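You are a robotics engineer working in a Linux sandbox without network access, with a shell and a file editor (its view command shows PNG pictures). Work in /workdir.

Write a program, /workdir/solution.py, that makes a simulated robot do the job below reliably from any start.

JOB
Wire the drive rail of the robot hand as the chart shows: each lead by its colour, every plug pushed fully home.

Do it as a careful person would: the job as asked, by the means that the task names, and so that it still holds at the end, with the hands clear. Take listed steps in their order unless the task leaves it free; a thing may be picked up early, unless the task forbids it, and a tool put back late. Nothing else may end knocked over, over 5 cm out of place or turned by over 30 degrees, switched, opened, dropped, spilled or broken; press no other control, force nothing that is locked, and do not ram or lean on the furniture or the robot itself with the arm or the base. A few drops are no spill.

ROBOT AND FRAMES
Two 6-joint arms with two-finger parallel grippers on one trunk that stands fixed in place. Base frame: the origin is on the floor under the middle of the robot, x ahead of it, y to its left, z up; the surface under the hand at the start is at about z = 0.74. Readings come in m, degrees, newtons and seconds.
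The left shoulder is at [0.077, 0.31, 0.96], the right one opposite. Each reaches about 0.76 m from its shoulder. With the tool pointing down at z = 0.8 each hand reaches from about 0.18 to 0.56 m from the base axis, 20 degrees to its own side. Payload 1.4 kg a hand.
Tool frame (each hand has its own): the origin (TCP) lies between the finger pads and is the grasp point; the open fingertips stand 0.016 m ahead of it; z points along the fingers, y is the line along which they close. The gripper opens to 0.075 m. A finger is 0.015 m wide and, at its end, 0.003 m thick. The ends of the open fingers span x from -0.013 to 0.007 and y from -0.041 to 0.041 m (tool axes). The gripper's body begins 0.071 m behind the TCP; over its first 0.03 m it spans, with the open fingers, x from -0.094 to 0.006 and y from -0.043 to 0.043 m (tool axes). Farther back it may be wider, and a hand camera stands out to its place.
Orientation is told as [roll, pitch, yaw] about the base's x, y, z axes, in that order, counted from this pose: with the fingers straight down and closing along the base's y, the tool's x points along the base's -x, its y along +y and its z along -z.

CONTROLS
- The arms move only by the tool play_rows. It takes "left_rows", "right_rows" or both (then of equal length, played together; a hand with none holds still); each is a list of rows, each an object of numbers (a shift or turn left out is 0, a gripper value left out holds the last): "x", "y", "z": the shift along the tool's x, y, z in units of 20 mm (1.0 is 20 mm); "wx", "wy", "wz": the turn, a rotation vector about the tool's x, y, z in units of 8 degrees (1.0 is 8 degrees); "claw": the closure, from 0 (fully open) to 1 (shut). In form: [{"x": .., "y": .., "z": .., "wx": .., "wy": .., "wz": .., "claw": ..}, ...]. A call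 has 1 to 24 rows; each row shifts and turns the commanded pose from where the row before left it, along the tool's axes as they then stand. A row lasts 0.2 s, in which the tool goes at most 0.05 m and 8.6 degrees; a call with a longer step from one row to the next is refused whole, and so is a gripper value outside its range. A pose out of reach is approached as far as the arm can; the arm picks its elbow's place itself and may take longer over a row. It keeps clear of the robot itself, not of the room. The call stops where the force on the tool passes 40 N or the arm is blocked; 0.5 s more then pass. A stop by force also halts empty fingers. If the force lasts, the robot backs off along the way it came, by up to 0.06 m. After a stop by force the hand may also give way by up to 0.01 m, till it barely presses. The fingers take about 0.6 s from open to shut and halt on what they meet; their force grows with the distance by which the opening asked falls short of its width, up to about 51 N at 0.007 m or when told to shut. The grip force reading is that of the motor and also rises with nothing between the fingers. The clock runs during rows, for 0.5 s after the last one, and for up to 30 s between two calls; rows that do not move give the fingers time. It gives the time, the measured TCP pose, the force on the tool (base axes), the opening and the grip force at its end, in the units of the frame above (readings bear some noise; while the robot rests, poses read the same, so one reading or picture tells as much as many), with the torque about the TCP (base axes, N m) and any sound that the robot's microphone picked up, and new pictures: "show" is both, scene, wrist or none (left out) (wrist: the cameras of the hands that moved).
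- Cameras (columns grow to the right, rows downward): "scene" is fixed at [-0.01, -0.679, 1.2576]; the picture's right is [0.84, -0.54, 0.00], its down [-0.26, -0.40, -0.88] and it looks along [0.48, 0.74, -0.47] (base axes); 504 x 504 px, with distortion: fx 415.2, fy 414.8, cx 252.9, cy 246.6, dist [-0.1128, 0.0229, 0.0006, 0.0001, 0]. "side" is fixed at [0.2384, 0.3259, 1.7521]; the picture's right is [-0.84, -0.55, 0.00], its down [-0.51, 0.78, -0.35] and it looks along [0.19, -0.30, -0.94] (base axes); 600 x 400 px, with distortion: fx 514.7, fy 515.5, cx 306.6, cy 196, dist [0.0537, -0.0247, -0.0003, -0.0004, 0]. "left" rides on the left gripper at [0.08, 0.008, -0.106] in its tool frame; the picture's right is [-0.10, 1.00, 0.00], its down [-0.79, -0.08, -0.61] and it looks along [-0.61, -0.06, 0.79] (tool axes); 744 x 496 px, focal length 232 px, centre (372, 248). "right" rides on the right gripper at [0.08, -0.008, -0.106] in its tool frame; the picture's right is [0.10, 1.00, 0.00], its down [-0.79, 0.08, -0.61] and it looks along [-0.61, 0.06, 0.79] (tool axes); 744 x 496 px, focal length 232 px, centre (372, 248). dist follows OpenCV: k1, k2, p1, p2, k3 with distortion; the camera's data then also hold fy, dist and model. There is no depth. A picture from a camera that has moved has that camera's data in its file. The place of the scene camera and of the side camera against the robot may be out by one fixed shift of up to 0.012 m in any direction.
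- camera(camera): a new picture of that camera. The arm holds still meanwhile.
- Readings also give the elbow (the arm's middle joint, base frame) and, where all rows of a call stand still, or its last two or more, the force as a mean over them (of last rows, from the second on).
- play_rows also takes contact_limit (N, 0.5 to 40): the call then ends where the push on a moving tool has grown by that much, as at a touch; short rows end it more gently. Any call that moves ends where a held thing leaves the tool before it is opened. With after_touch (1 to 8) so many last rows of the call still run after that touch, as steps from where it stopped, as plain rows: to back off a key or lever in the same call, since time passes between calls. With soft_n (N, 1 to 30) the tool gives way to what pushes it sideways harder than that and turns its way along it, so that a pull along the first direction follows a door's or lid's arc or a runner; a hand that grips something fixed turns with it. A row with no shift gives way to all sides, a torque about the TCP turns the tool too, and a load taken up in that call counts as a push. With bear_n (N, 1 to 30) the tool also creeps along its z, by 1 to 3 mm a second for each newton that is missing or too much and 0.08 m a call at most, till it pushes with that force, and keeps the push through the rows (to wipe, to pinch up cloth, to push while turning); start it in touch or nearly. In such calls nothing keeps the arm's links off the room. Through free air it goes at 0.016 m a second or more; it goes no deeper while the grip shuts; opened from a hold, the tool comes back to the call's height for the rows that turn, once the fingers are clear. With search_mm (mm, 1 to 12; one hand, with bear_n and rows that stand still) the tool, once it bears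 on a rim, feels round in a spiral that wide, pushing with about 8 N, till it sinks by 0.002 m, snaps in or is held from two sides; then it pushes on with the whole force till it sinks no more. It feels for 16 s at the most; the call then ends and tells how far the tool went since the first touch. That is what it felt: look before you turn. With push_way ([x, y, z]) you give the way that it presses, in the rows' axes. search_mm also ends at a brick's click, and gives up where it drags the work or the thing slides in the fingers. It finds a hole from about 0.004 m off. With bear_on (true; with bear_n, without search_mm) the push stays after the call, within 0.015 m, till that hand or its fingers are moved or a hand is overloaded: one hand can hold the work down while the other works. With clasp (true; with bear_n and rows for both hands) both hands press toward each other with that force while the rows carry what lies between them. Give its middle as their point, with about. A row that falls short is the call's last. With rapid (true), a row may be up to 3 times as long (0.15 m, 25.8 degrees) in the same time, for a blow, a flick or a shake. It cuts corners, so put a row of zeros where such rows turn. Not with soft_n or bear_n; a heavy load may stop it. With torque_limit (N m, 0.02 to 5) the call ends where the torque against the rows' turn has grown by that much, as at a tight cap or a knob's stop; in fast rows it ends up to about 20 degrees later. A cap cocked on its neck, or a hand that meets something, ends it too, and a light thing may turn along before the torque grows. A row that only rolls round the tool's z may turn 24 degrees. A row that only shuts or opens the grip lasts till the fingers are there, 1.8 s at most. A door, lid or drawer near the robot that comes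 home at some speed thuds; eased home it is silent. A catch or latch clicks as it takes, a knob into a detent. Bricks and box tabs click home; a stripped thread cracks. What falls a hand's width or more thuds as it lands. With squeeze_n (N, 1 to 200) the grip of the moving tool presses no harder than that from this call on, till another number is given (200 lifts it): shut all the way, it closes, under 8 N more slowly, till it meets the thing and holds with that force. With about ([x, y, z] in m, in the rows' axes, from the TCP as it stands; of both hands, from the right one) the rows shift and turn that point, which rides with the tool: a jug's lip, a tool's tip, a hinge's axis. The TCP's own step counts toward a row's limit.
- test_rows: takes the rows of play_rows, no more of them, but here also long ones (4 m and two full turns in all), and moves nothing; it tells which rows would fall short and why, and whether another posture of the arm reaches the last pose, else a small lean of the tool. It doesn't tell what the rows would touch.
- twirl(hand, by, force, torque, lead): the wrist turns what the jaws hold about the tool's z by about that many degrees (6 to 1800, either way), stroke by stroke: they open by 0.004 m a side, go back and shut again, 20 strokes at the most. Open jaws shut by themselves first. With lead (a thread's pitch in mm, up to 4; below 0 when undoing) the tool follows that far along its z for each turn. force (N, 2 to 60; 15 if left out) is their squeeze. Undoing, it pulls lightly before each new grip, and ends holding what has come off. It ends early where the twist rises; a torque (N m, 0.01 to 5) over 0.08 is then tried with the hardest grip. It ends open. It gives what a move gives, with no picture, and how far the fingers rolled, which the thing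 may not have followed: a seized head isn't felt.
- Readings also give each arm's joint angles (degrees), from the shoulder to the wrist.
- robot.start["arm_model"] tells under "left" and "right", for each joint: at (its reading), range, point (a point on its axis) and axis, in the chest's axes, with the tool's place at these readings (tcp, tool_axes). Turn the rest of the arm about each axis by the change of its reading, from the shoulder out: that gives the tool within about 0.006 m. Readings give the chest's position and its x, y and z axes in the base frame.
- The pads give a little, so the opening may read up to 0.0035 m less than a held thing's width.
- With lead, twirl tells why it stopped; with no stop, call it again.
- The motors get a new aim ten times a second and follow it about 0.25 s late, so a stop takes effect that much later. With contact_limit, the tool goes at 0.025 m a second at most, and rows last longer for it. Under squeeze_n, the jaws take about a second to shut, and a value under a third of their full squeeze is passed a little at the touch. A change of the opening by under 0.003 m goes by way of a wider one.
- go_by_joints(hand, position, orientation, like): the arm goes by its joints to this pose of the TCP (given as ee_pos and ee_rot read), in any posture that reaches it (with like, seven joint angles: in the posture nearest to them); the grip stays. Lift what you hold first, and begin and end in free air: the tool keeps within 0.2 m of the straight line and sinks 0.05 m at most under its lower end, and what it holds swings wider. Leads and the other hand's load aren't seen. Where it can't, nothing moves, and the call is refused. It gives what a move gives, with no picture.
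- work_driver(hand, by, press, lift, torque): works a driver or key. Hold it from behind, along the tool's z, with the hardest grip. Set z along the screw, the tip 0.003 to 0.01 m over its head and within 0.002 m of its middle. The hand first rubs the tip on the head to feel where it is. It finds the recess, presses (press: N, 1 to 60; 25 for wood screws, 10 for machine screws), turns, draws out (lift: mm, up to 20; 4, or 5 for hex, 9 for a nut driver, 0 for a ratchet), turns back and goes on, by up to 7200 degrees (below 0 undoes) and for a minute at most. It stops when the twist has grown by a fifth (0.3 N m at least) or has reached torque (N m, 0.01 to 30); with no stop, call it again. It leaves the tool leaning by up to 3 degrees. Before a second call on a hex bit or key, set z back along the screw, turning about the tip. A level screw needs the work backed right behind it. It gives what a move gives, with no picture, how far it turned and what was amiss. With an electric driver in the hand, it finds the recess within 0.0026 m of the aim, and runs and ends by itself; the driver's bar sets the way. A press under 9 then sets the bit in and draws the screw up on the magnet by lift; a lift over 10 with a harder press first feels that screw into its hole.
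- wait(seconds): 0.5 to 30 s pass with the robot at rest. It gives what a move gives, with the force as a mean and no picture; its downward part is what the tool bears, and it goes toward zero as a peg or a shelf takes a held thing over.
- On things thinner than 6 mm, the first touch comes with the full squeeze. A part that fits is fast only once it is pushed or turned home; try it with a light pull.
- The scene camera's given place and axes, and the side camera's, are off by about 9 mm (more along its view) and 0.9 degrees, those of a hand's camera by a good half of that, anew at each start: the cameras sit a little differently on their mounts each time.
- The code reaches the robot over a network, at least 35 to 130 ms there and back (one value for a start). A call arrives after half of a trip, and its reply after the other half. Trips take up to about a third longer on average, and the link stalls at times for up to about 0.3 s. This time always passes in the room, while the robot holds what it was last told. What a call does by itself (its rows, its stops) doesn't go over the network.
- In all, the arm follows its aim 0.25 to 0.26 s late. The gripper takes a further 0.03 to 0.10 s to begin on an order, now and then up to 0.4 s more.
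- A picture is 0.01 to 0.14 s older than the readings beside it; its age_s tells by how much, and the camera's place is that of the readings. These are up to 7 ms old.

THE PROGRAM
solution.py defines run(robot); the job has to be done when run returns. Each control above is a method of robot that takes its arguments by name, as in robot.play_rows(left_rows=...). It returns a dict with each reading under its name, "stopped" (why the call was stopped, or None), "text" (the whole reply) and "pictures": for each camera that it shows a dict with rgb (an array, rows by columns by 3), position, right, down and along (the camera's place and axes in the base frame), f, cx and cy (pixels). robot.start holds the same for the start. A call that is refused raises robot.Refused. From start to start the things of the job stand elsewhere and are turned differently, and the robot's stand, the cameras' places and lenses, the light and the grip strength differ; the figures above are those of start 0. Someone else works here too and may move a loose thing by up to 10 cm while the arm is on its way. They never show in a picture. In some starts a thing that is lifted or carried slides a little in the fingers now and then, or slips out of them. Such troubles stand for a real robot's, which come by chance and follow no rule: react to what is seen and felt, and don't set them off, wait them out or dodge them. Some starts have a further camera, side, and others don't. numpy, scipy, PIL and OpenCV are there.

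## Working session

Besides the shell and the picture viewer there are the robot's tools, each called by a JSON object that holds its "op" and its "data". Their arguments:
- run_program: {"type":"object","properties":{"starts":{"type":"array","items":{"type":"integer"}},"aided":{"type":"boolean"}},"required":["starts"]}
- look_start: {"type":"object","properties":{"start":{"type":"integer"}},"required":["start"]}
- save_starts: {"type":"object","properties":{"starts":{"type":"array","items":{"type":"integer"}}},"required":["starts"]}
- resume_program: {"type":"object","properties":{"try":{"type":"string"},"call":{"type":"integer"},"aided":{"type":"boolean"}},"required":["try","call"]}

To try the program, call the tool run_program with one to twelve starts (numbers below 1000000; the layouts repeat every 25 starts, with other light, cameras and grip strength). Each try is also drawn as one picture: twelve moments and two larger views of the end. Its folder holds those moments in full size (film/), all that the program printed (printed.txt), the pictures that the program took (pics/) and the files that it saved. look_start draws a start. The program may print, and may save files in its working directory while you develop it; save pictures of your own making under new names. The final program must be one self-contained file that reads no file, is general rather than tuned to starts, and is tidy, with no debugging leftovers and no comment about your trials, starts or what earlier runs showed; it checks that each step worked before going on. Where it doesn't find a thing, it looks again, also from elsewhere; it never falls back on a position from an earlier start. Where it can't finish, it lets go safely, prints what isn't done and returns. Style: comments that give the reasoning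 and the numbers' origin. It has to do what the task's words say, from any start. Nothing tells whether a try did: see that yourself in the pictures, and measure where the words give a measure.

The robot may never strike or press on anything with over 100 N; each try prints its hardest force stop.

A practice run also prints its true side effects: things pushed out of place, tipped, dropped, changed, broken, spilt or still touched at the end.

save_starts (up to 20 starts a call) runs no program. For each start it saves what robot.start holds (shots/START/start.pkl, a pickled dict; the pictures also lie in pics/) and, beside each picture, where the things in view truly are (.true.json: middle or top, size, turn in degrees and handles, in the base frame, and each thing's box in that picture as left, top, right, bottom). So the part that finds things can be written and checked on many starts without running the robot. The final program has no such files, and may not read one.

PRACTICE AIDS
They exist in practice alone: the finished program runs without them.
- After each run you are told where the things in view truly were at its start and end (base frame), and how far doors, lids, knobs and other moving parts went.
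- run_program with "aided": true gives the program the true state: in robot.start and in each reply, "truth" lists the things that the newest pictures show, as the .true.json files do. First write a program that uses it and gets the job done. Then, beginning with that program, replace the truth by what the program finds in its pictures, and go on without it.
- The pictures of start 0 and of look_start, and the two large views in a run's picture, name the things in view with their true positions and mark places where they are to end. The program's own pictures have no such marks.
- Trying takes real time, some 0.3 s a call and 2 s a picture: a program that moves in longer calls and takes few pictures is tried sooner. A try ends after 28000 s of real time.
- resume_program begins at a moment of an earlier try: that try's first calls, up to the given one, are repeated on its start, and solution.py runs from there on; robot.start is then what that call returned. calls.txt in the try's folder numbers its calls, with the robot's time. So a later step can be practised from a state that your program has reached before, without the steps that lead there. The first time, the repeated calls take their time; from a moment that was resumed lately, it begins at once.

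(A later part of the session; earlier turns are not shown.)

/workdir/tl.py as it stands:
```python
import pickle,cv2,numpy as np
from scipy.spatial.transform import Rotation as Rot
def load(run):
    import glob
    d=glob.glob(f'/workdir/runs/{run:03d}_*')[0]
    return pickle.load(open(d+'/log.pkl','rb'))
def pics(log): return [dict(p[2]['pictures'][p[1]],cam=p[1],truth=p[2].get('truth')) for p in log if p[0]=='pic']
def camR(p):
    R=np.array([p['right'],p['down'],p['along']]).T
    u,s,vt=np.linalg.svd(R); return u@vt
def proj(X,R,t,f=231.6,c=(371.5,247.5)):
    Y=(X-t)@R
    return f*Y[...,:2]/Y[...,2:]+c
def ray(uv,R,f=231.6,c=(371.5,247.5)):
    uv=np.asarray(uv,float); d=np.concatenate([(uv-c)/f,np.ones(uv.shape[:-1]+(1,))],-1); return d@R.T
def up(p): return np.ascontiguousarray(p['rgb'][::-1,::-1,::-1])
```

{"op": "run_program", "data": {"starts": [0,1,2,3,4,5,6,7,8,9,10,11]}}

```text
start 0: the program ran to its end; ended at 10 s after 4 calls; force stops 0; side effects: none; picture: runs/005_start0/film.png
truly, at the start (base frame, m): red lead middle [0.295, 0.286, 0.743]; red plug middle [0.406, 0.292, 0.747], turned -100.0 degrees; red plug middle [0.393, 0.241, 0.748], turned -101.0 degrees; yellow lead middle [0.391, 0.23, 0.743]; yellow plug middle [0.495, 0.236, 0.747], turned -100.0 degrees; yellow plug middle [0.486, 0.188, 0.747], turned -100.0 degrees; blue lead middle [0.391, 0.107, 0.743]; blue plug middle [0.481, 0.148, 0.747], turned -79.0 degrees; blue plug middle [0.49, 0.101, 0.747], turned -79.0 degrees; green lead middle [0.34, -0.09, 0.743]; green plug middle [0.424, -0.061, 0.747], turned -87.0 degrees; green plug middle [0.427, -0.109, 0.747], turned -87.0 degrees; green lead middle [0.441, -0.128, 0.743]; green plug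 middle [0.493, -0.057, 0.747], turned -78.0 degrees; green plug middle [0.503, -0.104, 0.747], turned -78.0 degrees; green lead middle [0.38, -0.27, 0.743]
truly, at the end (base frame, m): red lead middle [0.295, 0.286, 0.743]; red plug middle [0.406, 0.292, 0.747], turned -100.0 degrees; red plug middle [0.393, 0.241, 0.748], turned -101.0 degrees; yellow lead middle [0.391, 0.23, 0.743]; yellow plug middle [0.495, 0.236, 0.747], turned -100.0 degrees; yellow plug middle [0.486, 0.188, 0.747], turned -100.0 degrees; blue lead middle [0.391, 0.107, 0.743]; blue plug middle [0.481, 0.148, 0.747], turned -79.0 degrees; blue plug middle [0.49, 0.101, 0.747], turned -79.0 degrees; green lead middle [0.34, -0.09, 0.743]; green plug middle [0.424, -0.061, 0.747], turned -87.0 degrees; green plug middle [0.427, -0.109, 0.747], turned -87.0 degrees; green lead middle [0.441, -0.128, 0.743]; green plug middle [0.493, -0.057, 0.747], turned -78.0 degrees; green plug middle [0.503, -0.104, 0.747], turned -78.0 degrees; green lead middle [0.38, -0.27, 0.743]

start 1: the program ran to its end; ended at 10 s after 4 calls; force stops 0; side effects: none; picture: runs/005_start1/film.png
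truly, at the start (base frame, m): red lead middle [0.263, 0.306, 0.743]; red plug middle [0.371, 0.319, 0.747], turned -96.0 degrees; red plug middle [0.367, 0.272, 0.747], turned -96.0 degrees; yellow lead middle [0.256, 0.173, 0.743]; yellow plug middle [0.354, 0.208, 0.747], turned -83.0 degrees; yellow plug middle [0.359, 0.161, 0.747], turned -83.0 degrees; blue lead middle [0.362, 0.142, 0.743]; blue plug middle [0.448, 0.196, 0.747], turned -93.0 degrees; blue plug middle [0.445, 0.148, 0.747], turned -93.0 degrees; green lead middle [0.301, -0.012, 0.743]; green plug middle [0.388, 0.002, 0.747], turned -96.0 degrees; green plug middle [0.383, -0.045, 0.747], turned -96.0 degrees; green lead middle [0.3, -0.126, 0.743]; green plug middle [0.383, -0.096, 0.747], turned -86.0 degrees; green plug middle [0.387, -0.144, 0.747], turned -86.0 degrees; green lead middle [0.357, -0.211, 0.743]
truly, at the end (base frame, m): red lead middle [0.263, 0.306, 0.743]; red plug middle [0.371, 0.319, 0.747], turned -96.0 degrees; red plug middle [0.367, 0.272, 0.747], turned -96.0 degrees; yellow lead middle [0.256, 0.173, 0.743]; yellow plug middle [0.354, 0.208, 0.747], turned -83.0 degrees; yellow plug middle [0.359, 0.161, 0.747], turned -83.0 degrees; blue lead middle [0.362, 0.142, 0.743]; blue plug middle [0.448, 0.196, 0.747], turned -93.0 degrees; blue plug middle [0.445, 0.148, 0.747], turned -93.0 degrees; green lead middle [0.301, -0.012, 0.743]; green plug middle [0.388, 0.002, 0.747], turned -96.0 degrees; green plug middle [0.383, -0.045, 0.747], turned -96.0 degrees; green lead middle [0.3, -0.126, 0.743]; green plug middle [0.383, -0.096, 0.747], turned -86.0 degrees; green plug middle [0.387, -0.144, 0.747], turned -86.0 degrees; green lead middle [0.357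, -0.211, 0.743]

start 2: the program ran to its end; ended at 9 s after 4 calls; force stops 0; side effects: none; picture: runs/005_start2/film.png
truly, at the start (base frame, m): red lead middle [0.34, 0.376, 0.743]; red plug middle [0.447, 0.391, 0.747], turned -95.0 degrees; red plug middle [0.443, 0.343, 0.747], turned -95.0 degrees; yellow lead middle [0.256, 0.248, 0.743]; yellow plug middle [0.356, 0.275, 0.747], turned -89.0 degrees; yellow plug middle [0.357, 0.227, 0.747], turned -89.0 degrees; blue lead middle [0.288, 0.134, 0.743]; blue plug middle [0.386, 0.146, 0.747], turned -97.0 degrees; blue plug middle [0.38, 0.098, 0.747], turned -97.0 degrees; green lead middle [0.351, -0.011, 0.743]; green plug middle [0.42, 0.049, 0.747], turned -62.0 degrees; green plug middle [0.435, 0.003, 0.747], turned -63.0 degrees; green lead middle [0.298, -0.082, 0.743]; green plug middle [0.381, -0.107, 0.747], turned -121.0 degrees; green plug middle [0.368, -0.133, 0.747], turned -112.0 degrees; green lead middle [0.277, -0.174, 0.743]
truly, at the end (base frame, m): red lead middle [0.34, 0.376, 0.743]; red plug middle [0.447, 0.391, 0.747], turned -95.0 degrees; red plug middle [0.443, 0.343, 0.747], turned -95.0 degrees; yellow lead middle [0.256, 0.248, 0.743]; yellow plug middle [0.356, 0.275, 0.747], turned -89.0 degrees; yellow plug middle [0.357, 0.227, 0.747], turned -89.0 degrees; blue lead middle [0.288, 0.134, 0.743]; blue plug middle [0.386, 0.146, 0.747], turned -97.0 degrees; blue plug middle [0.38, 0.098, 0.747], turned -97.0 degrees; green lead middle [0.351, -0.011, 0.743]; green plug middle [0.42, 0.049, 0.747], turned -62.0 degrees; green plug middle [0.435, 0.003, 0.747], turned -63.0 degrees; green lead middle [0.298, -0.082, 0.743]; green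 plug middle [0.381, -0.107, 0.747], turned -121.0 degrees; green plug middle [0.368, -0.133, 0.747], turned -112.0 degrees; green lead middle [0.277, -0.174, 0.743]

start 3: the program ran to its end; ended at 9 s after 4 calls; force stops 0; side effects: none; picture: runs/005_start3/film.png
truly, at the start (base frame, m): red lead middle [0.272, 0.246, 0.743]; red plug middle [0.367, 0.3, 0.747], turned -73.0 degrees; red plug middle [0.381, 0.254, 0.747], turned -73.0 degrees; yellow lead middle [0.351, 0.146, 0.743]; yellow plug middle [0.454, 0.157, 0.747], turned -97.0 degrees; yellow plug middle [0.448, 0.109, 0.747], turned -97.0 degrees; blue lead middle [0.354, 0.018, 0.743]; blue plug middle [0.453, 0.02, 0.747], turned -103.0 degrees; blue plug middle [0.442, -0.027, 0.747], turned -103.0 degrees; green lead middle [0.279, -0.057, 0.743]; green plug middle [0.365, -0.028, 0.747], turned -86.0 degrees; green plug middle [0.363, -0.078, 0.747], turned -86.0 degrees; green lead middle [0.296, -0.138, 0.743]; green plug middle [0.386, -0.145, 0.747], turned -106.0 degrees; green plug middle [0.368, -0.187, 0.747], turned -110.0 degrees; green lead middle [0.361, -0.227, 0.743]
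truly, at the end (base frame, m): red lead middle [0.272, 0.246, 0.743]; red plug middle [0.367, 0.3, 0.747], turned -73.0 degrees; red plug middle [0.381, 0.254, 0.747], turned -73.0 degrees; yellow lead middle [0.351, 0.146, 0.743]; yellow plug middle [0.454, 0.157, 0.747], turned -97.0 degrees; yellow plug middle [0.448, 0.109, 0.747], turned -97.0 degrees; blue lead middle [0.354, 0.018, 0.743]; blue plug middle [0.453, 0.02, 0.747], turned -103.0 degrees; blue plug middle [0.442, -0.027, 0.747], turned -103.0 degrees; green lead middle [0.279, -0.057, 0.743]; green plug middle [0.365, -0.028, 0.747], turned -86.0 degrees; green plug middle [0.363, -0.078, 0.747], turned -86.0 degrees; green lead middle [0.296, -0.138, 0.743]; green plug middle [0.386, -0.145, 0.747], turned -106.0 degrees; green plug middle [0.368, -0.187, 0.747], turned -110.0 degrees; green lead middle [0.361, -0.227, 0.743]

start 4: the program ran to its end; ended at 9 s after 4 calls; force stops 0; side effects: none; picture: runs/005_start4/film.png
truly, at the start (base frame, m): red lead middle [0.348, 0.41, 0.743]; red plug middle [0.456, 0.429, 0.747], turned -93.0 degrees; red plug middle [0.453, 0.381, 0.747], turned -93.0 degrees; yellow lead middle [0.275, 0.216, 0.743]; yellow plug middle [0.374, 0.248, 0.747], turned -85.0 degrees; yellow plug middle [0.378, 0.201, 0.747], turned -85.0 degrees; blue lead middle [0.325, 0.116, 0.743]; blue plug middle [0.418, 0.149, 0.747], turned -85.0 degrees; blue plug middle [0.422, 0.101, 0.747], turned -84.0 degrees; green lead middle [0.354, 0.034, 0.743]; green plug middle [0.441, 0.048, 0.747], turned -97.0 degrees; green plug middle [0.436, 0.001, 0.747], turned -97.0 degrees; green lead middle [0.282, -0.083, 0.743]; green plug middle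 [0.368, -0.062, 0.747], turned -92.0 degrees; green plug middle [0.366, -0.11, 0.747], turned -92.0 degrees; green lead middle [0.326, -0.185, 0.743]
truly, at the end (base frame, m): red lead middle [0.348, 0.41, 0.743]; red plug middle [0.456, 0.429, 0.747], turned -93.0 degrees; red plug middle [0.453, 0.381, 0.747], turned -93.0 degrees; yellow lead middle [0.275, 0.216, 0.743]; yellow plug middle [0.374, 0.248, 0.747], turned -85.0 degrees; yellow plug middle [0.378, 0.201, 0.747], turned -85.0 degrees; blue lead middle [0.325, 0.116, 0.743]; blue plug middle [0.418, 0.149, 0.747], turned -85.0 degrees; blue plug middle [0.422, 0.101, 0.747], turned -84.0 degrees; green lead middle [0.354, 0.034, 0.743]; green plug middle [0.441, 0.048, 0.747], turned -97.0 degrees; green plug middle [0.436, 0.001, 0.747], turned -97.0 degrees; green lead middle [0.282, -0.083, 0.743]; green plug middle [0.368, -0.062, 0.747], turned -92.0 degrees; green plug middle [0.366, -0.11, 0.747], turned -92.0 degrees; green lead middle [0.326, -0.185, 0.743]

start 5: the program ran to its end; ended at 9 s after 4 calls; force stops 0; side effects: none; picture: runs/005_start5/film.png
truly, at the start (base frame, m): red lead middle [0.31, 0.302, 0.743]; red plug middle [0.417, 0.333, 0.747], turned -79.0 degrees; red plug middle [0.413, 0.305, 0.747], turned -78.0 degrees; yellow lead middle [0.383, 0.218, 0.743]; yellow plug middle [0.485, 0.207, 0.747], turned -107.0 degrees; yellow plug middle [0.471, 0.161, 0.747], turned -112.0 degrees; blue lead middle [0.361, 0.045, 0.744]; blue plug middle [0.453, 0.087, 0.747], turned -77.0 degrees; blue plug middle [0.455, 0.049, 0.747], turned -73.0 degrees; green lead middle [0.376, -0.01, 0.744]; green plug middle [0.46, -0.017, 0.747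], turned -112.0 degrees; green plug middle [0.455, -0.052, 0.747], turned -105.0 degrees; green lead middle [0.329, -0.124, 0.743]; green plug middle [0.417, -0.114, 0.747], turned -99.0 degrees; green plug middle [0.41, -0.161, 0.747], turned -99.0 degrees; green lead middle [0.388, -0.271, 0.743]
truly, at the end (base frame, m): red lead middle [0.31, 0.302, 0.743]; red plug middle [0.417, 0.333, 0.747], turned -79.0 degrees; red plug middle [0.413, 0.305, 0.747], turned -78.0 degrees; yellow lead middle [0.383, 0.218, 0.743]; yellow plug middle [0.485, 0.207, 0.747], turned -107.0 degrees; yellow plug middle [0.471, 0.161, 0.747], turned -112.0 degrees; blue lead middle [0.361, 0.045, 0.744]; blue plug middle [0.453, 0.087, 0.747], turned -77.0 degrees; blue plug middle [0.455, 0.049, 0.747], turned -73.0 degrees; green lead middle [0.376, -0.01, 0.744]; green plug middle [0.46, -0.017, 0.747], turned -112.0 degrees; green plug middle [0.455, -0.052, 0.747], turned -105.0 degrees; green lead middle [0.329, -0.124, 0.743]; green plug middle [0.417, -0.114, 0.747], turned -99.0 degrees; green plug middle [0.41, -0.161, 0.747], turned -99.0 degrees; green lead middle [0.388, -0.271, 0.743]

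start 6: the program ran to its end; ended at 10 s after 4 calls; force stops 0; side effects: none; picture: runs/005_start6/film.png
truly, at the start (base frame, m): red lead middle [0.294, 0.24, 0.743]; red plug middle [0.394, 0.248, 0.748], turned -103.0 degrees; red plug middle [0.403, 0.207, 0.747], turned -98.0 degrees; yellow lead middle [0.393, 0.249, 0.743]; yellow plug middle [0.491, 0.279, 0.747], turned -89.0 degrees; yellow plug middle [0.496, 0.23, 0.747], turned -86.0 degrees; blue lead middle [0.385, 0.17, 0.743]; blue plug middle [0.483, 0.174, 0.747], turned -102.0 degrees; blue plug middle [0.474, 0.127, 0.747], turned -102.0 degrees; green lead middle [0.351, 0.035, 0.743]; green plug middle [0.437, 0.058, 0.747], turned -91.0 degrees; green plug middle [0.436, 0.01, 0.747], turned -91.0 degrees; green lead middle [0.346, -0.054, 0.743]; green plug middle [0.431, -0.029, 0.747], turned -89.0 degrees; green plug middle [0.432, -0.077, 0.747], turned -89.0 degrees; green lead middle [0.392, -0.219, 0.743]
truly, at the end (base frame, m): red lead middle [0.294, 0.24, 0.743]; red plug middle [0.394, 0.248, 0.748], turned -103.0 degrees; red plug middle [0.403, 0.207, 0.747], turned -98.0 degrees; yellow lead middle [0.393, 0.249, 0.743]; yellow plug middle [0.491, 0.279, 0.747], turned -89.0 degrees; yellow plug middle [0.496, 0.23, 0.747], turned -86.0 degrees; blue lead middle [0.385, 0.17, 0.743]; blue plug middle [0.483, 0.174, 0.747], turned -102.0 degrees; blue plug middle [0.474, 0.127, 0.747], turned -102.0 degrees; green lead middle [0.351, 0.035, 0.743]; green plug middle [0.437, 0.058, 0.747], turned -91.0 degrees; green plug middle [0.436, 0.01, 0.747], turned -91.0 degrees; green lead middle [0.346, -0.054, 0.743]; green plug middle [0.431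, -0.029, 0.747], turned -89.0 degrees; green plug middle [0.432, -0.077, 0.747], turned -89.0 degrees; green lead middle [0.392, -0.219, 0.743]

start 7: the program ran to its end; ended at 10 s after 4 calls; force stops 0; side effects: none; picture: runs/005_start7/film.png
truly, at the start (base frame, m): red lead middle [0.291, 0.351, 0.743]; red plug middle [0.404, 0.365, 0.747], turned -87.0 degrees; red plug middle [0.389, 0.329, 0.747], turned -87.0 degrees; yellow lead middle [0.349, 0.259, 0.743]; yellow plug middle [0.452, 0.263, 0.747], turned -97.0 degrees; yellow plug middle [0.443, 0.216, 0.747], turned -103.0 degrees; blue lead middle [0.363, 0.143, 0.743]; blue plug middle [0.466, 0.145, 0.747], turned -97.0 degrees; blue plug middle [0.448, 0.106, 0.747], turned -98.0 degrees; green lead middle [0.387, 0.05, 0.743]; green plug middle [0.472, 0.044, 0.747], turned -109.0 degrees; green plug middle [0.461, -0.003, 0.747], turned -112.0 degrees; green lead middle [0.364, -0.051, 0.743]; green plug middle [0.452, -0.062, 0.747], turned -113.0 degrees; green plug middle [0.433, -0.106, 0.747], turned -113.0 degrees; green lead middle [0.374, -0.242, 0.743]
truly, at the end (base frame, m): red lead middle [0.291, 0.351, 0.743]; red plug middle [0.404, 0.365, 0.747], turned -87.0 degrees; red plug middle [0.389, 0.329, 0.747], turned -87.0 degrees; yellow lead middle [0.349, 0.259, 0.743]; yellow plug middle [0.452, 0.263, 0.747], turned -97.0 degrees; yellow plug middle [0.443, 0.216, 0.747], turned -103.0 degrees; blue lead middle [0.363, 0.143, 0.743]; blue plug middle [0.466, 0.145, 0.747], turned -97.0 degrees; blue plug middle [0.448, 0.106, 0.747], turned -98.0 degrees; green lead middle [0.387, 0.05, 0.743]; green plug middle [0.472, 0.044, 0.747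], turned -109.0 degrees; green plug middle [0.461, -0.003, 0.747], turned -112.0 degrees; green lead middle [0.364, -0.051, 0.743]; green plug middle [0.452, -0.062, 0.747], turned -113.0 degrees; green plug middle [0.433, -0.106, 0.747], turned -113.0 degrees; green lead middle [0.374, -0.242, 0.743]

start 8: the program ran to its end; ended at 10 s after 4 calls; force stops 0; side effects: none; picture: runs/005_start8/film.png
truly, at the start (base frame, m): red lead middle [0.405, 0.432, 0.743]; red plug middle [0.506, 0.391, 0.747], turned -125.0 degrees; red plug middle [0.478, 0.352, 0.747], turned -125.0 degrees; yellow lead middle [0.332, 0.186, 0.743]; yellow plug middle [0.425, 0.232, 0.747], turned -77.0 degrees; yellow plug middle [0.436, 0.185, 0.747], turned -77.0 degrees; blue lead middle [0.382, 0.081, 0.743]; blue plug middle [0.474, 0.119, 0.747], turned -82.0 degrees; blue plug middle [0.481, 0.071, 0.747], turned -82.0 degrees; green lead middle [0.361, -0.067, 0.743]; green plug middle [0.425, -0.006, 0.747], turned -62.0 degrees; green plug middle [0.448, -0.048, 0.747], turned -62.0 degrees; green lead middle [0.408, -0.133, 0.743]; green plug middle [0.496, -0.123, 0.747], turned -99.0 degrees; green plug middle [0.489, -0.17, 0.747], turned -99.0 degrees; green lead middle [0.389, -0.238, 0.743]
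truly, at the end (base frame, m): red lead middle [0.405, 0.432, 0.743]; red plug middle [0.506, 0.391, 0.747], turned -125.0 degrees; red plug middle [0.478, 0.352, 0.747], turned -125.0 degrees; yellow lead middle [0.332, 0.186, 0.743]; yellow plug middle [0.425, 0.232, 0.747], turned -77.0 degrees; yellow plug middle [0.436, 0.185, 0.747], turned -77.0 degrees; blue lead middle [0.382, 0.081, 0.743]; blue plug middle [0.474, 0.119, 0.747], turned -82.0 degrees; blue plug middle [0.481, 0.071, 0.747], turned -82.0 degrees; green lead middle [0.361, -0.067, 0.743]; green plug middle [0.425, -0.006, 0.747], turned -62.0 degrees; green plug middle [0.448, -0.048, 0.747], turned -62.0 degrees; green lead middle [0.408, -0.133, 0.743]; green plug middle [0.496, -0.123, 0.747], turned -99.0 degrees; green plug middle [0.489, -0.17, 0.747], turned -99.0 degrees; green lead middle [0.389, -0.238, 0.743]

start 9: the program ran to its end; ended at 10 s after 4 calls; force stops 0; side effects: none; picture: runs/005_start9/film.png
truly, at the start (base frame, m): red lead middle [0.26, 0.19, 0.744]; red plug middle [0.341, 0.263, 0.747], turned -61.0 degrees; red plug middle [0.365, 0.221, 0.747], turned -62.0 degrees; yellow lead middle [0.338, 0.173, 0.743]; yellow plug middle [0.441, 0.176, 0.747], turned -102.0 degrees; yellow plug middle [0.431, 0.129, 0.747], turned -101.0 degrees; blue lead middle [0.328, 0.081, 0.743]; blue plug middle [0.426, 0.091, 0.747], turned -99.0 degrees; blue plug middle [0.419, 0.043, 0.747], turned -99.0 degrees; green lead middle [0.286, -0.064, 0.743]; green plug middle [0.374, -0.058, 0.747], turned -102.0 degrees; green plug middle [0.364, -0.105, 0.747], turned -102.0 degrees; green lead middle [0.324, -0.194, 0.743]; green plug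 middle [0.407, -0.18, 0.747], turned -89.0 degrees; green plug middle [0.408, -0.228, 0.747], turned -89.0 degrees; green lead middle [0.239, -0.274, 0.744]
truly, at the end (base frame, m): red lead middle [0.26, 0.19, 0.744]; red plug middle [0.341, 0.263, 0.747], turned -61.0 degrees; red plug middle [0.365, 0.221, 0.747], turned -62.0 degrees; yellow lead middle [0.338, 0.173, 0.743]; yellow plug middle [0.441, 0.176, 0.747], turned -102.0 degrees; yellow plug middle [0.431, 0.129, 0.747], turned -101.0 degrees; blue lead middle [0.328, 0.081, 0.743]; blue plug middle [0.426, 0.091, 0.747], turned -99.0 degrees; blue plug middle [0.419, 0.043, 0.747], turned -99.0 degrees; green lead middle [0.286, -0.064, 0.743]; green plug middle [0.374, -0.058, 0.747], turned -102.0 degrees; green plug middle [0.364, -0.105, 0.747], turned -102.0 degrees; green lead middle [0.324, -0.194, 0.743]; green plug middle [0.407, -0.18, 0.747], turned -89.0 degrees; green plug middle [0.408, -0.228, 0.747], turned -89.0 degrees; green lead middle [0.239, -0.274, 0.744]

start 10: the program ran to its end; ended at 10 s after 4 calls; force stops 0; side effects: none; picture: runs/005_start10/film.png
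truly, at the start (base frame, m): red lead middle [0.277, 0.375, 0.742]; red plug middle [0.386, 0.379, 0.747], turned -100.0 degrees; red plug middle [0.376, 0.331, 0.747], turned -102.0 degrees; yellow lead middle [0.377, 0.314, 0.743]; yellow plug middle [0.481, 0.316, 0.747], turned -102.0 degrees; yellow plug middle [0.471, 0.269, 0.747], turned -102.0 degrees; blue lead middle [0.391, 0.094, 0.743]; blue plug middle [0.492, 0.109, 0.747], turned -95.0 degrees; blue plug middle [0.481, 0.061, 0.747], turned -92.0 degrees; green lead middle [0.331, 0.106, 0.745]; green plug middle [0.413, 0.138, 0.747], turned -85.0 degrees; green plug middle [0.419, 0.09, 0.747], turned -85.0 degrees; green lead middle [0.408, -0.099, 0.743]; green plug middle [0.464, -0.031, 0.747], turned -55.0 degrees; green plug middle [0.491, -0.07, 0.747], turned -55.0 degrees; green lead middle [0.342, -0.167, 0.743]
truly, at the end (base frame, m): red lead middle [0.277, 0.375, 0.742]; red plug middle [0.386, 0.379, 0.747], turned -100.0 degrees; red plug middle [0.376, 0.331, 0.747], turned -102.0 degrees; yellow lead middle [0.377, 0.314, 0.743]; yellow plug middle [0.481, 0.316, 0.747], turned -102.0 degrees; yellow plug middle [0.471, 0.269, 0.747], turned -102.0 degrees; blue lead middle [0.391, 0.094, 0.743]; blue plug middle [0.492, 0.109, 0.747], turned -95.0 degrees; blue plug middle [0.481, 0.061, 0.747], turned -92.0 degrees; green lead middle [0.331, 0.106, 0.745]; green plug middle [0.413, 0.138, 0.747], turned -85.0 degrees; green plug middle [0.419, 0.09, 0.747], turned -85.0 degrees; green lead middle [0.408, -0.099, 0.743]; green plug middle [0.464, -0.031, 0.747], turned -55.0 degrees; green plug middle [0.491, -0.07, 0.747], turned -55.0 degrees; green lead middle [0.342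, -0.167, 0.743]

start 11: the program ran to its end; ended at 10 s after 4 calls; force stops 0; side effects: none; picture: runs/005_start11/film.png
truly, at the start (base frame, m): red lead middle [0.33, 0.405, 0.743]; red plug middle [0.438, 0.421, 0.747], turned -94.0 degrees; red plug middle [0.434, 0.374, 0.747], turned -94.0 degrees; yellow lead middle [0.375, 0.263, 0.743]; yellow plug middle [0.468, 0.309, 0.747], turned -77.0 degrees; yellow plug middle [0.479, 0.262, 0.747], turned -77.0 degrees; blue lead middle [0.388, 0.195, 0.744]; blue plug middle [0.484, 0.22, 0.747], turned -90.0 degrees; blue plug middle [0.483, 0.171, 0.747], turned -90.0 degrees; green lead middle [0.377, 0.14, 0.745]; green plug middle [0.457, 0.124, 0.748], turned -121.0 degrees; green plug middle [0.451, 0.084, 0.747], turned -115.0 degrees; green lead middle [0.327, -0.02, 0.743]; green plug middle [0.414, -0.006, 0.747], turned -97.0 degrees; green plug middle [0.409, -0.054, 0.747], turned -97.0 degrees; green lead middle [0.387, -0.08, 0.743]
truly, at the end (base frame, m): red lead middle [0.33, 0.405, 0.743]; red plug middle [0.438, 0.421, 0.747], turned -94.0 degrees; red plug middle [0.434, 0.374, 0.747], turned -94.0 degrees; yellow lead middle [0.375, 0.263, 0.743]; yellow plug middle [0.468, 0.309, 0.747], turned -77.0 degrees; yellow plug middle [0.479, 0.262, 0.747], turned -77.0 degrees; blue lead middle [0.388, 0.195, 0.744]; blue plug middle [0.484, 0.22, 0.747], turned -90.0 degrees; blue plug middle [0.483, 0.171, 0.747], turned -90.0 degrees; green lead middle [0.377, 0.14, 0.745]; green plug middle [0.457, 0.124, 0.748], turned -121.0 degrees; green plug middle [0.451, 0.084, 0.747], turned -115.0 degrees; green lead middle [0.327, -0.02, 0.743]; green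 plug middle [0.414, -0.006, 0.747], turned -97.0 degrees; green plug middle [0.409, -0.054, 0.747], turned -97.0 degrees; green lead middle [0.387, -0.08, 0.743]
```

```bash
cd /workdir && mkdir -p src
cat > src/a_head.py <<'E'
"""Wires the drive rail: seven leads, fourteen plugs, as the chart beside it shows."""
import cv2
import numpy as np
from scipy.optimize import least_squares
from scipy.spatial.transform import Rotation

E
cat > src/b_geom.py <<'E'

# ---------------------------------------------------------------- poses and pictures

class Pose:
    """A rigid placement: the columns of R are its axes, t is its origin."""

    def __init__(self, R=None, t=(0, 0, 0)):
        self.R = np.eye(3) if R is None else np.array(R, float)
        self.t = np.array(t, float)

    def __mul__(self, other):
        return Pose(self.R @ other.R, self(other.t))

    def __call__(self, points):
        return np.asarray(points, float) @ self.R.T + self.t

    def inv(self):
        return Pose(self.R.T, -self.t @ self.R)

    def moved(self, shift=(0, 0, 0), turn=(0, 0, 0)):
        """Shifted, and turned about its own origin (degrees), both in the parent's axes."""
        return Pose(rot(turn) @ self.R, self.t + shift)


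def rot(vector):
    return cv2.Rodrigues(np.radians(np.asarray(vector, float)))[0]


def turn_of(R):
    return np.degrees(Rotation.from_matrix(R).as_rotvec())


def norm(v):
    return np.linalg.norm(v, axis=-1)


def sample(image, uv, border=0):
    uv = np.asarray(uv, np.float32)
    return cv2.remap(image, uv[..., 0], uv[..., 1], cv2.INTER_LINEAR, borderValue=border)


class View:
    """One picture of a hand camera. read is its pose as told, pose the true one in the rail's frame."""

    def __init__(self, picture):
        self.rgb = picture["rgb"].astype(np.float32)
        self.grey = cv2.cvtColor(self.rgb, cv2.COLOR_RGB2GRAY)
        self.f = picture["f"]
        self.centre = np.array([picture["cx"], picture["cy"]]) - 0.5    # pixel middles are whole numbers
        axes = np.array([picture["right"], picture["down"], picture["along"]]).T
        self.read = Pose(Rotation.from_matrix(axes).as_matrix(), 1000 * np.array(picture["position"]))
        self.pose = None

    def project(self, points, pose=None):
        pose = pose or self.pose
        local = (np.asarray(points, float) - pose.t) @ pose.R
        return self.f * local[..., :2] / np.maximum(local[..., 2:], 1) + self.centre

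    def inside(self, uv, margin=2):
        return ((uv >= margin) & (uv < np.array(self.grey.shape[::-1]) - 1 - margin)).all(-1)
E
cat > src/c_rail.py <<'E'

# ---------------------------------------------------------------- the rail

SOCKET_Z = 40.5
FACE_Z = (6, 82)
MODULES = [     # name, middle, width, paint, title's width and height, sockets (label, offset, label's width)
    ("24 V SUPPLY", 0, 68, (165, 165, 165), (59.0, 7.0), [("OUT", 0, 21.3)]),
    ("STOP BOX", 78, 58, (220, 170, 20), (50.5, 7.0), [("OUT", 0, 21.3)]),
    ("TOUCH AMP", 151, 58, (45, 85, 160), (50.3, 6.2), [("OUT", 0, 21.3)]),
    ("HAND CONTROLLER", 273, 156, (90, 92, 95), (133.2, 9.3),
     [("POWER", -57, 30.3), ("STOP", -19, 27.0), ("TOUCH", 19, 29.8), ("BUS", 57, 21.0)]),
] + [(f"DRIVE {n + 1}", 407 + 94 * n, 80, (50, 50, 50), (62.0, 11.2), [("IN", -20, 9.7), ("OUT", 20, 21.3)])
     for n in range(4)]
TITLE_Z, LABEL_Z, LABEL_HEIGHT, RULE_Z = 71.3, 57.4, 7.0, 61.3
FACE_SCALE = 2          # pixels a millimetre in the drawing of the front
FACE_CORNER = (-60, 100)


def face_points(scale):
    """The points of the front's plane that the pixels of its drawing stand for."""
    u, z = np.meshgrid(FACE_CORNER[0] + np.arange(int(820 * scale)) / scale,
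                       FACE_CORNER[1] - np.arange(int(110 * scale)) / scale)
    return np.stack([0 * u, -u, z], -1)


def draw_front():
    """Draws the rail's front; gives the picture and the patches (u, z, half width, half height) to follow."""
    fine = 8
    paint = np.full((110 * fine, 820 * fine, 3), 130, np.uint8)

    def px(u, z):
        return round((u - FACE_CORNER[0]) * fine), round((FACE_CORNER[1] - z) * fine)

    def box(u, z, width, height, colour):
        cv2.rectangle(paint, px(u - width / 2, z + height / 2), px(u + width / 2, z - height / 2), colour, -1)

    def write(text, u, z, width, height, colour):
        # OpenCV's stroke letters, spaced like the bold sans-serif print (steps and margins in 1/100 em).
        steps = {" ": 28, "I": 28, "L": 61, "T": 61, "M": 83, "O": 78, "W": 94, **dict.fromkeys("EPSVXY", 67),
                 **dict.fromkeys("1234", 56)}
        ends = np.cumsum([0] + [steps.get(c, 72) for c in text])
        margins = np.array([1 if c in "ATVWXY4" else 4 if c in "COS123" else 7 for c in text])
        spans = np.c_[ends[:-1] + margins, ends[1:] - margins].astype(float)
        spans = u - width / 2 + width * (spans - spans[0, 0]) / (spans[-1, 1] - spans[0, 0])
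        pen = 0.18 * height
        for letter, (a, b) in zip(text, spans):
            if letter == " ":
                continue
            glyph = cv2.putText(np.zeros((80, 80), np.uint8), letter, (10, 60), cv2.FONT_HERSHEY_SIMPLEX, 2, 255)
            rows, cols = np.nonzero(glyph)
            across = (cols - cols.mean()) / max(np.ptp(cols), 1)
            across = across - (across.min() + across.max()) / 2
            up = 0.5 - (rows - rows.min()) / np.ptp(rows)
            for p, q in zip(across, up):
                cv2.circle(paint, px((a + b) / 2 + p * (b - a - pen), z + q * (height - pen)),
                           round(pen * fine / 2), colour, -1)

    patches = []
    for name, middle, width, colour, (title_width, title_height), sockets in MODULES:
        ink = (40, 40, 40) if colour[0] > 150 else (220, 220, 220)
        box(middle, np.mean(FACE_Z), width, np.ptp(FACE_Z), colour)
        box(middle, RULE_Z, width - 5, 0.5, ink)
        write(name, middle, TITLE_Z, title_width, title_height, ink)
        parts = round(title_width / 22)
        patches += [(middle + title_width * ((k + 0.5) / parts - 0.5), TITLE_Z, title_width / parts / 2 + 1, 7.5)
                    for k in range(parts)]
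        for label, offset, label_width in sockets:
            u = middle + offset
            write(label, u, LABEL_Z, label_width, LABEL_HEIGHT, ink)
            if label == "BUS" or name.startswith("DRIVE"):
                box(u, SOCKET_Z, 17.6, 14.0, (200, 200, 200))
                box(u, SOCKET_Z, 13.2, 9.4, (35, 35, 35))
            else:
                barrel = label == "POWER" or "SUPPLY" in name
                for radius, shade in ((6.0, 0.7 * np.mean(colour)), (5.3, 215), (3.4 if barrel else 2.3, 35)):
                    cv2.circle(paint, px(u, SOCKET_Z), round(radius * fine), (shade,) * 3, -1)
            patches += [(u, SOCKET_Z, 12, 10), (u, LABEL_Z, label_width / 2 + 2.5, 6.5)]
    step = fine // FACE_SCALE
    return cv2.GaussianBlur(paint.astype(np.float32), (0, 0), 0.55 * fine)[::step, ::step], np.array(patches)


FRONT, PATCHES = draw_front()
FRONT_GREY = cv2.cvtColor(FRONT, cv2.COLOR_RGB2GRAY)
FRONT_POINTS = face_points(FACE_SCALE)


def peak(score):
    """Column and row of a score map's highest point, between pixels; None if it lies on the rim."""
    row, col = np.unravel_index(score.argmax(), score.shape)
    if not (0 < row < score.shape[0] - 1 and 0 < col < score.shape[1] - 1):
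        return None

    def vertex(a, b, c):
        return 0.5 * (a - c) / min(a - 2 * b + c, -1e-9)

    return np.array([col + vertex(*score[row, col - 1:col + 2]), row + vertex(*score[row - 1:row + 2, col])])


def match_patches(view, pose, reach, least):
    """Looks for each patch of the front within reach mm; gives their points, pixels and match scores."""
    uv = view.project(FRONT_POINTS, pose)
    flat, seen = sample(view.grey, uv), view.inside(uv)
    reach = int(reach * FACE_SCALE)
    points, pixels, scores = [], [], []
    for u, z, half_u, half_z in PATCHES:
        col, row = round((u - FACE_CORNER[0]) * FACE_SCALE), round((FACE_CORNER[1] - z) * FACE_SCALE)
        w, h = int(half_u * FACE_SCALE), int(half_z * FACE_SCALE)
        if not seen[row - h:row + h + 1:h, col - w:col + w + 1:w].all():
            continue
        score = cv2.matchTemplate(flat[row - h - reach:row + h + reach + 1, col - w - reach:col + w + reach + 1],
                                  FRONT_GREY[row - h:row + h + 1, col - w:col + w + 1], cv2.TM_CCOEFF_NORMED)
        best = peak(score)
        if best is not None and score.max() > least:
            shift = (best - reach) / FACE_SCALE
            points.append(FRONT_POINTS[row, col])
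            pixels.append(view.project(FRONT_POINTS[row, col] - [0, shift[0], shift[1]], pose))
            scores.append(score.max())
    return np.array(points), np.array(pixels), np.array(scores)
E
cat > build.sh <<'E'
#!/bin/bash
# build.sh [extra files]: library parts -> lib.py; with extra files -> solution.py
cd /workdir; cat src/*.py > lib.py
if [ $# -gt 0 ]; then cat lib.py "$@" > solution.py; fi
E
chmod +x build.sh; ./build.sh; cat > m9.py <<'E'
import time; t=time.time()
from lib import *
print(time.time()-t)
o=np.load('ortho.npy')
pts=FRONT_POINTS
of=sample(o,np.stack([(-pts[...,1]+60.69)*4,360-pts[...,2]*4],-1))
a=np.vstack([FRONT,of*1.7])[...,::-1]; cv2.imwrite('v/a.png',np.clip(a,0,255).astype(np.uint8))
g=cv2.cvtColor(of,cv2.COLOR_RGB2GRAY)
for u,z,hu,hz in PATCHES:
    col,row=round((u+60)*2),round((100-z)*2); w,h=int(hu*2),int(hz*2); r=6
    s=cv2.matchTemplate(g[row-h-r:row+h+r+1,col-w-r:col+w+r+1],FRONT_GREY[row-h:row+h+1,col-w:col+w+1],cv2.TM_CCOEFF_NORMED)
    print(f'{u:.0f},{z:.0f}:{np.round((peak(s)-r)/2*[1,-1],2)} {s.max():.2f}',end=' | ')
E
python3 m9.py
```

```text
0.9496381282806396
-20,71:[-0.13  0.21] 0.84 | 0,71:[0.48 0.03] 0.91 | 20,71:[0.75 0.09] 0.79 | 0,40:[-0.   -0.01] 0.96 | 0,57:[-0.1   0.29] 0.92 | 65,71:[0.08 0.14] 0.93 | 91,71:[0.14 0.2 ] 0.87 | 78,40:[ 0.1  -0.03] 0.93 | 78,57:[-0.01  0.27] 0.92 | 138,71:[-0.23  0.07] 0.92 | 164,71:[-0.16  0.08] 0.93 | 151,40:[0.15 0.03] 0.94 | 151,57:[0.01 0.25] 0.94 | 218,71:[ 0.19 -0.01] 0.91 | 240,71:[0.2  0.05] 0.94 | 262,71:[0.04 0.06] 0.95 | 284,71:[ 0.05 -0.11] 0.94 | 306,71:[0.03 0.03] 0.97 | 328,71:[ 0.03 -0.06] 0.94 | 216,40:[ 0.12 -0.  ] 0.95 | 216,57:[-0.06  0.36] 0.90 | 254,40:[ 0.14 -0.02] 0.96 | 254,57:[-0.21  0.21] 0.93 | 292,40:[ 0.04 -0.01] 0.96 | 292,57:[-0.3   0.33] 0.90 | 330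,40:[ 0.05 -0.07] 0.96 | 330,57:[-0.02  0.2 ] 0.95 | 386,71:[ 0.28 -0.14] 0.91 | 407,71:[ 0.28 -0.16] 0.91 | 428,71:[-1.34 -0.13] 0.63 | 387,40:[-0.02 -0.05] 0.96 | 387,57:[-0.33  0.12] 0.93 | 427,40:[-0.13 -0.07] 0.98 | 427,57:[-0.14  0.13] 0.96 | 480,71:[ 0.32 -0.33] 0.92 | 501,71:[ 0.06 -0.33] 0.93 | 522,71:[-0.18 -0.18] 0.89 | 481,40:[-0.25 -0.08] 0.95 | 481,57:[-0.49  0.11] 0.95 | 521,40:[-0.37 -0.06] 0.98 | 521,57:[-0.36  0.1 ] 0.95 | 574,71:[ 0.44 -0.31] 0.91 | 595,71:[-0.3  -0.18] 0.90 | 616,71:[-0.89 -0.34] 0.84 | 575,40:[-0.5  -0.08] 0.94 | 575,57:[-0.8   0.11] 0.91 | 615,40:[-0.67 -0.09] 0.97 | 615,57:[-0.66  0.05] 0.95 | 668,71:[-0.47 -0.23] 0.91 | 689,71:[-0.34 -0.21] 0.94 | 710,71:[ 0.15 -0.31] 0.86 | 669,40:[-0.81 -0.09] 0.96 | 669,57:[-1.13 -0.04] 0.93 | 709,40:[-1.07 -0.12] 0.97 | 709,57:[-1.11  0.06] 0.97 | 
```

View /workdir/v/a.png

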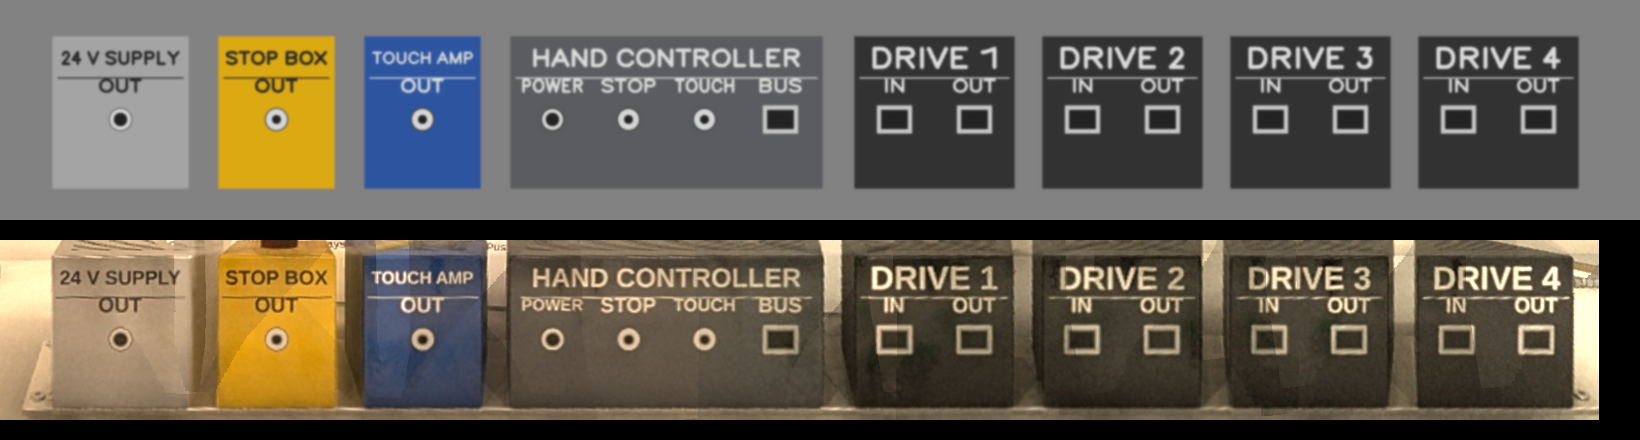

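```bash
cd /workdir && cat >> tl.py <<'E'
def load(run,start=None):
    import glob
    d=glob.glob(f'/workdir/runs/{run:03d}_start{"*" if start is None else start}')[0]
    return pickle.load(open(d+'/log.pkl','rb'))
E
python3 -c "
from tl import *
P=pics(load(5,2))
ims=[up(p) for p in P]
cv2.imwrite('v/a.png',np.vstack([np.hstack([ims[i],ims[i+1]]) for i in (0,4,6)]))
"
```

```text
(no output)
```

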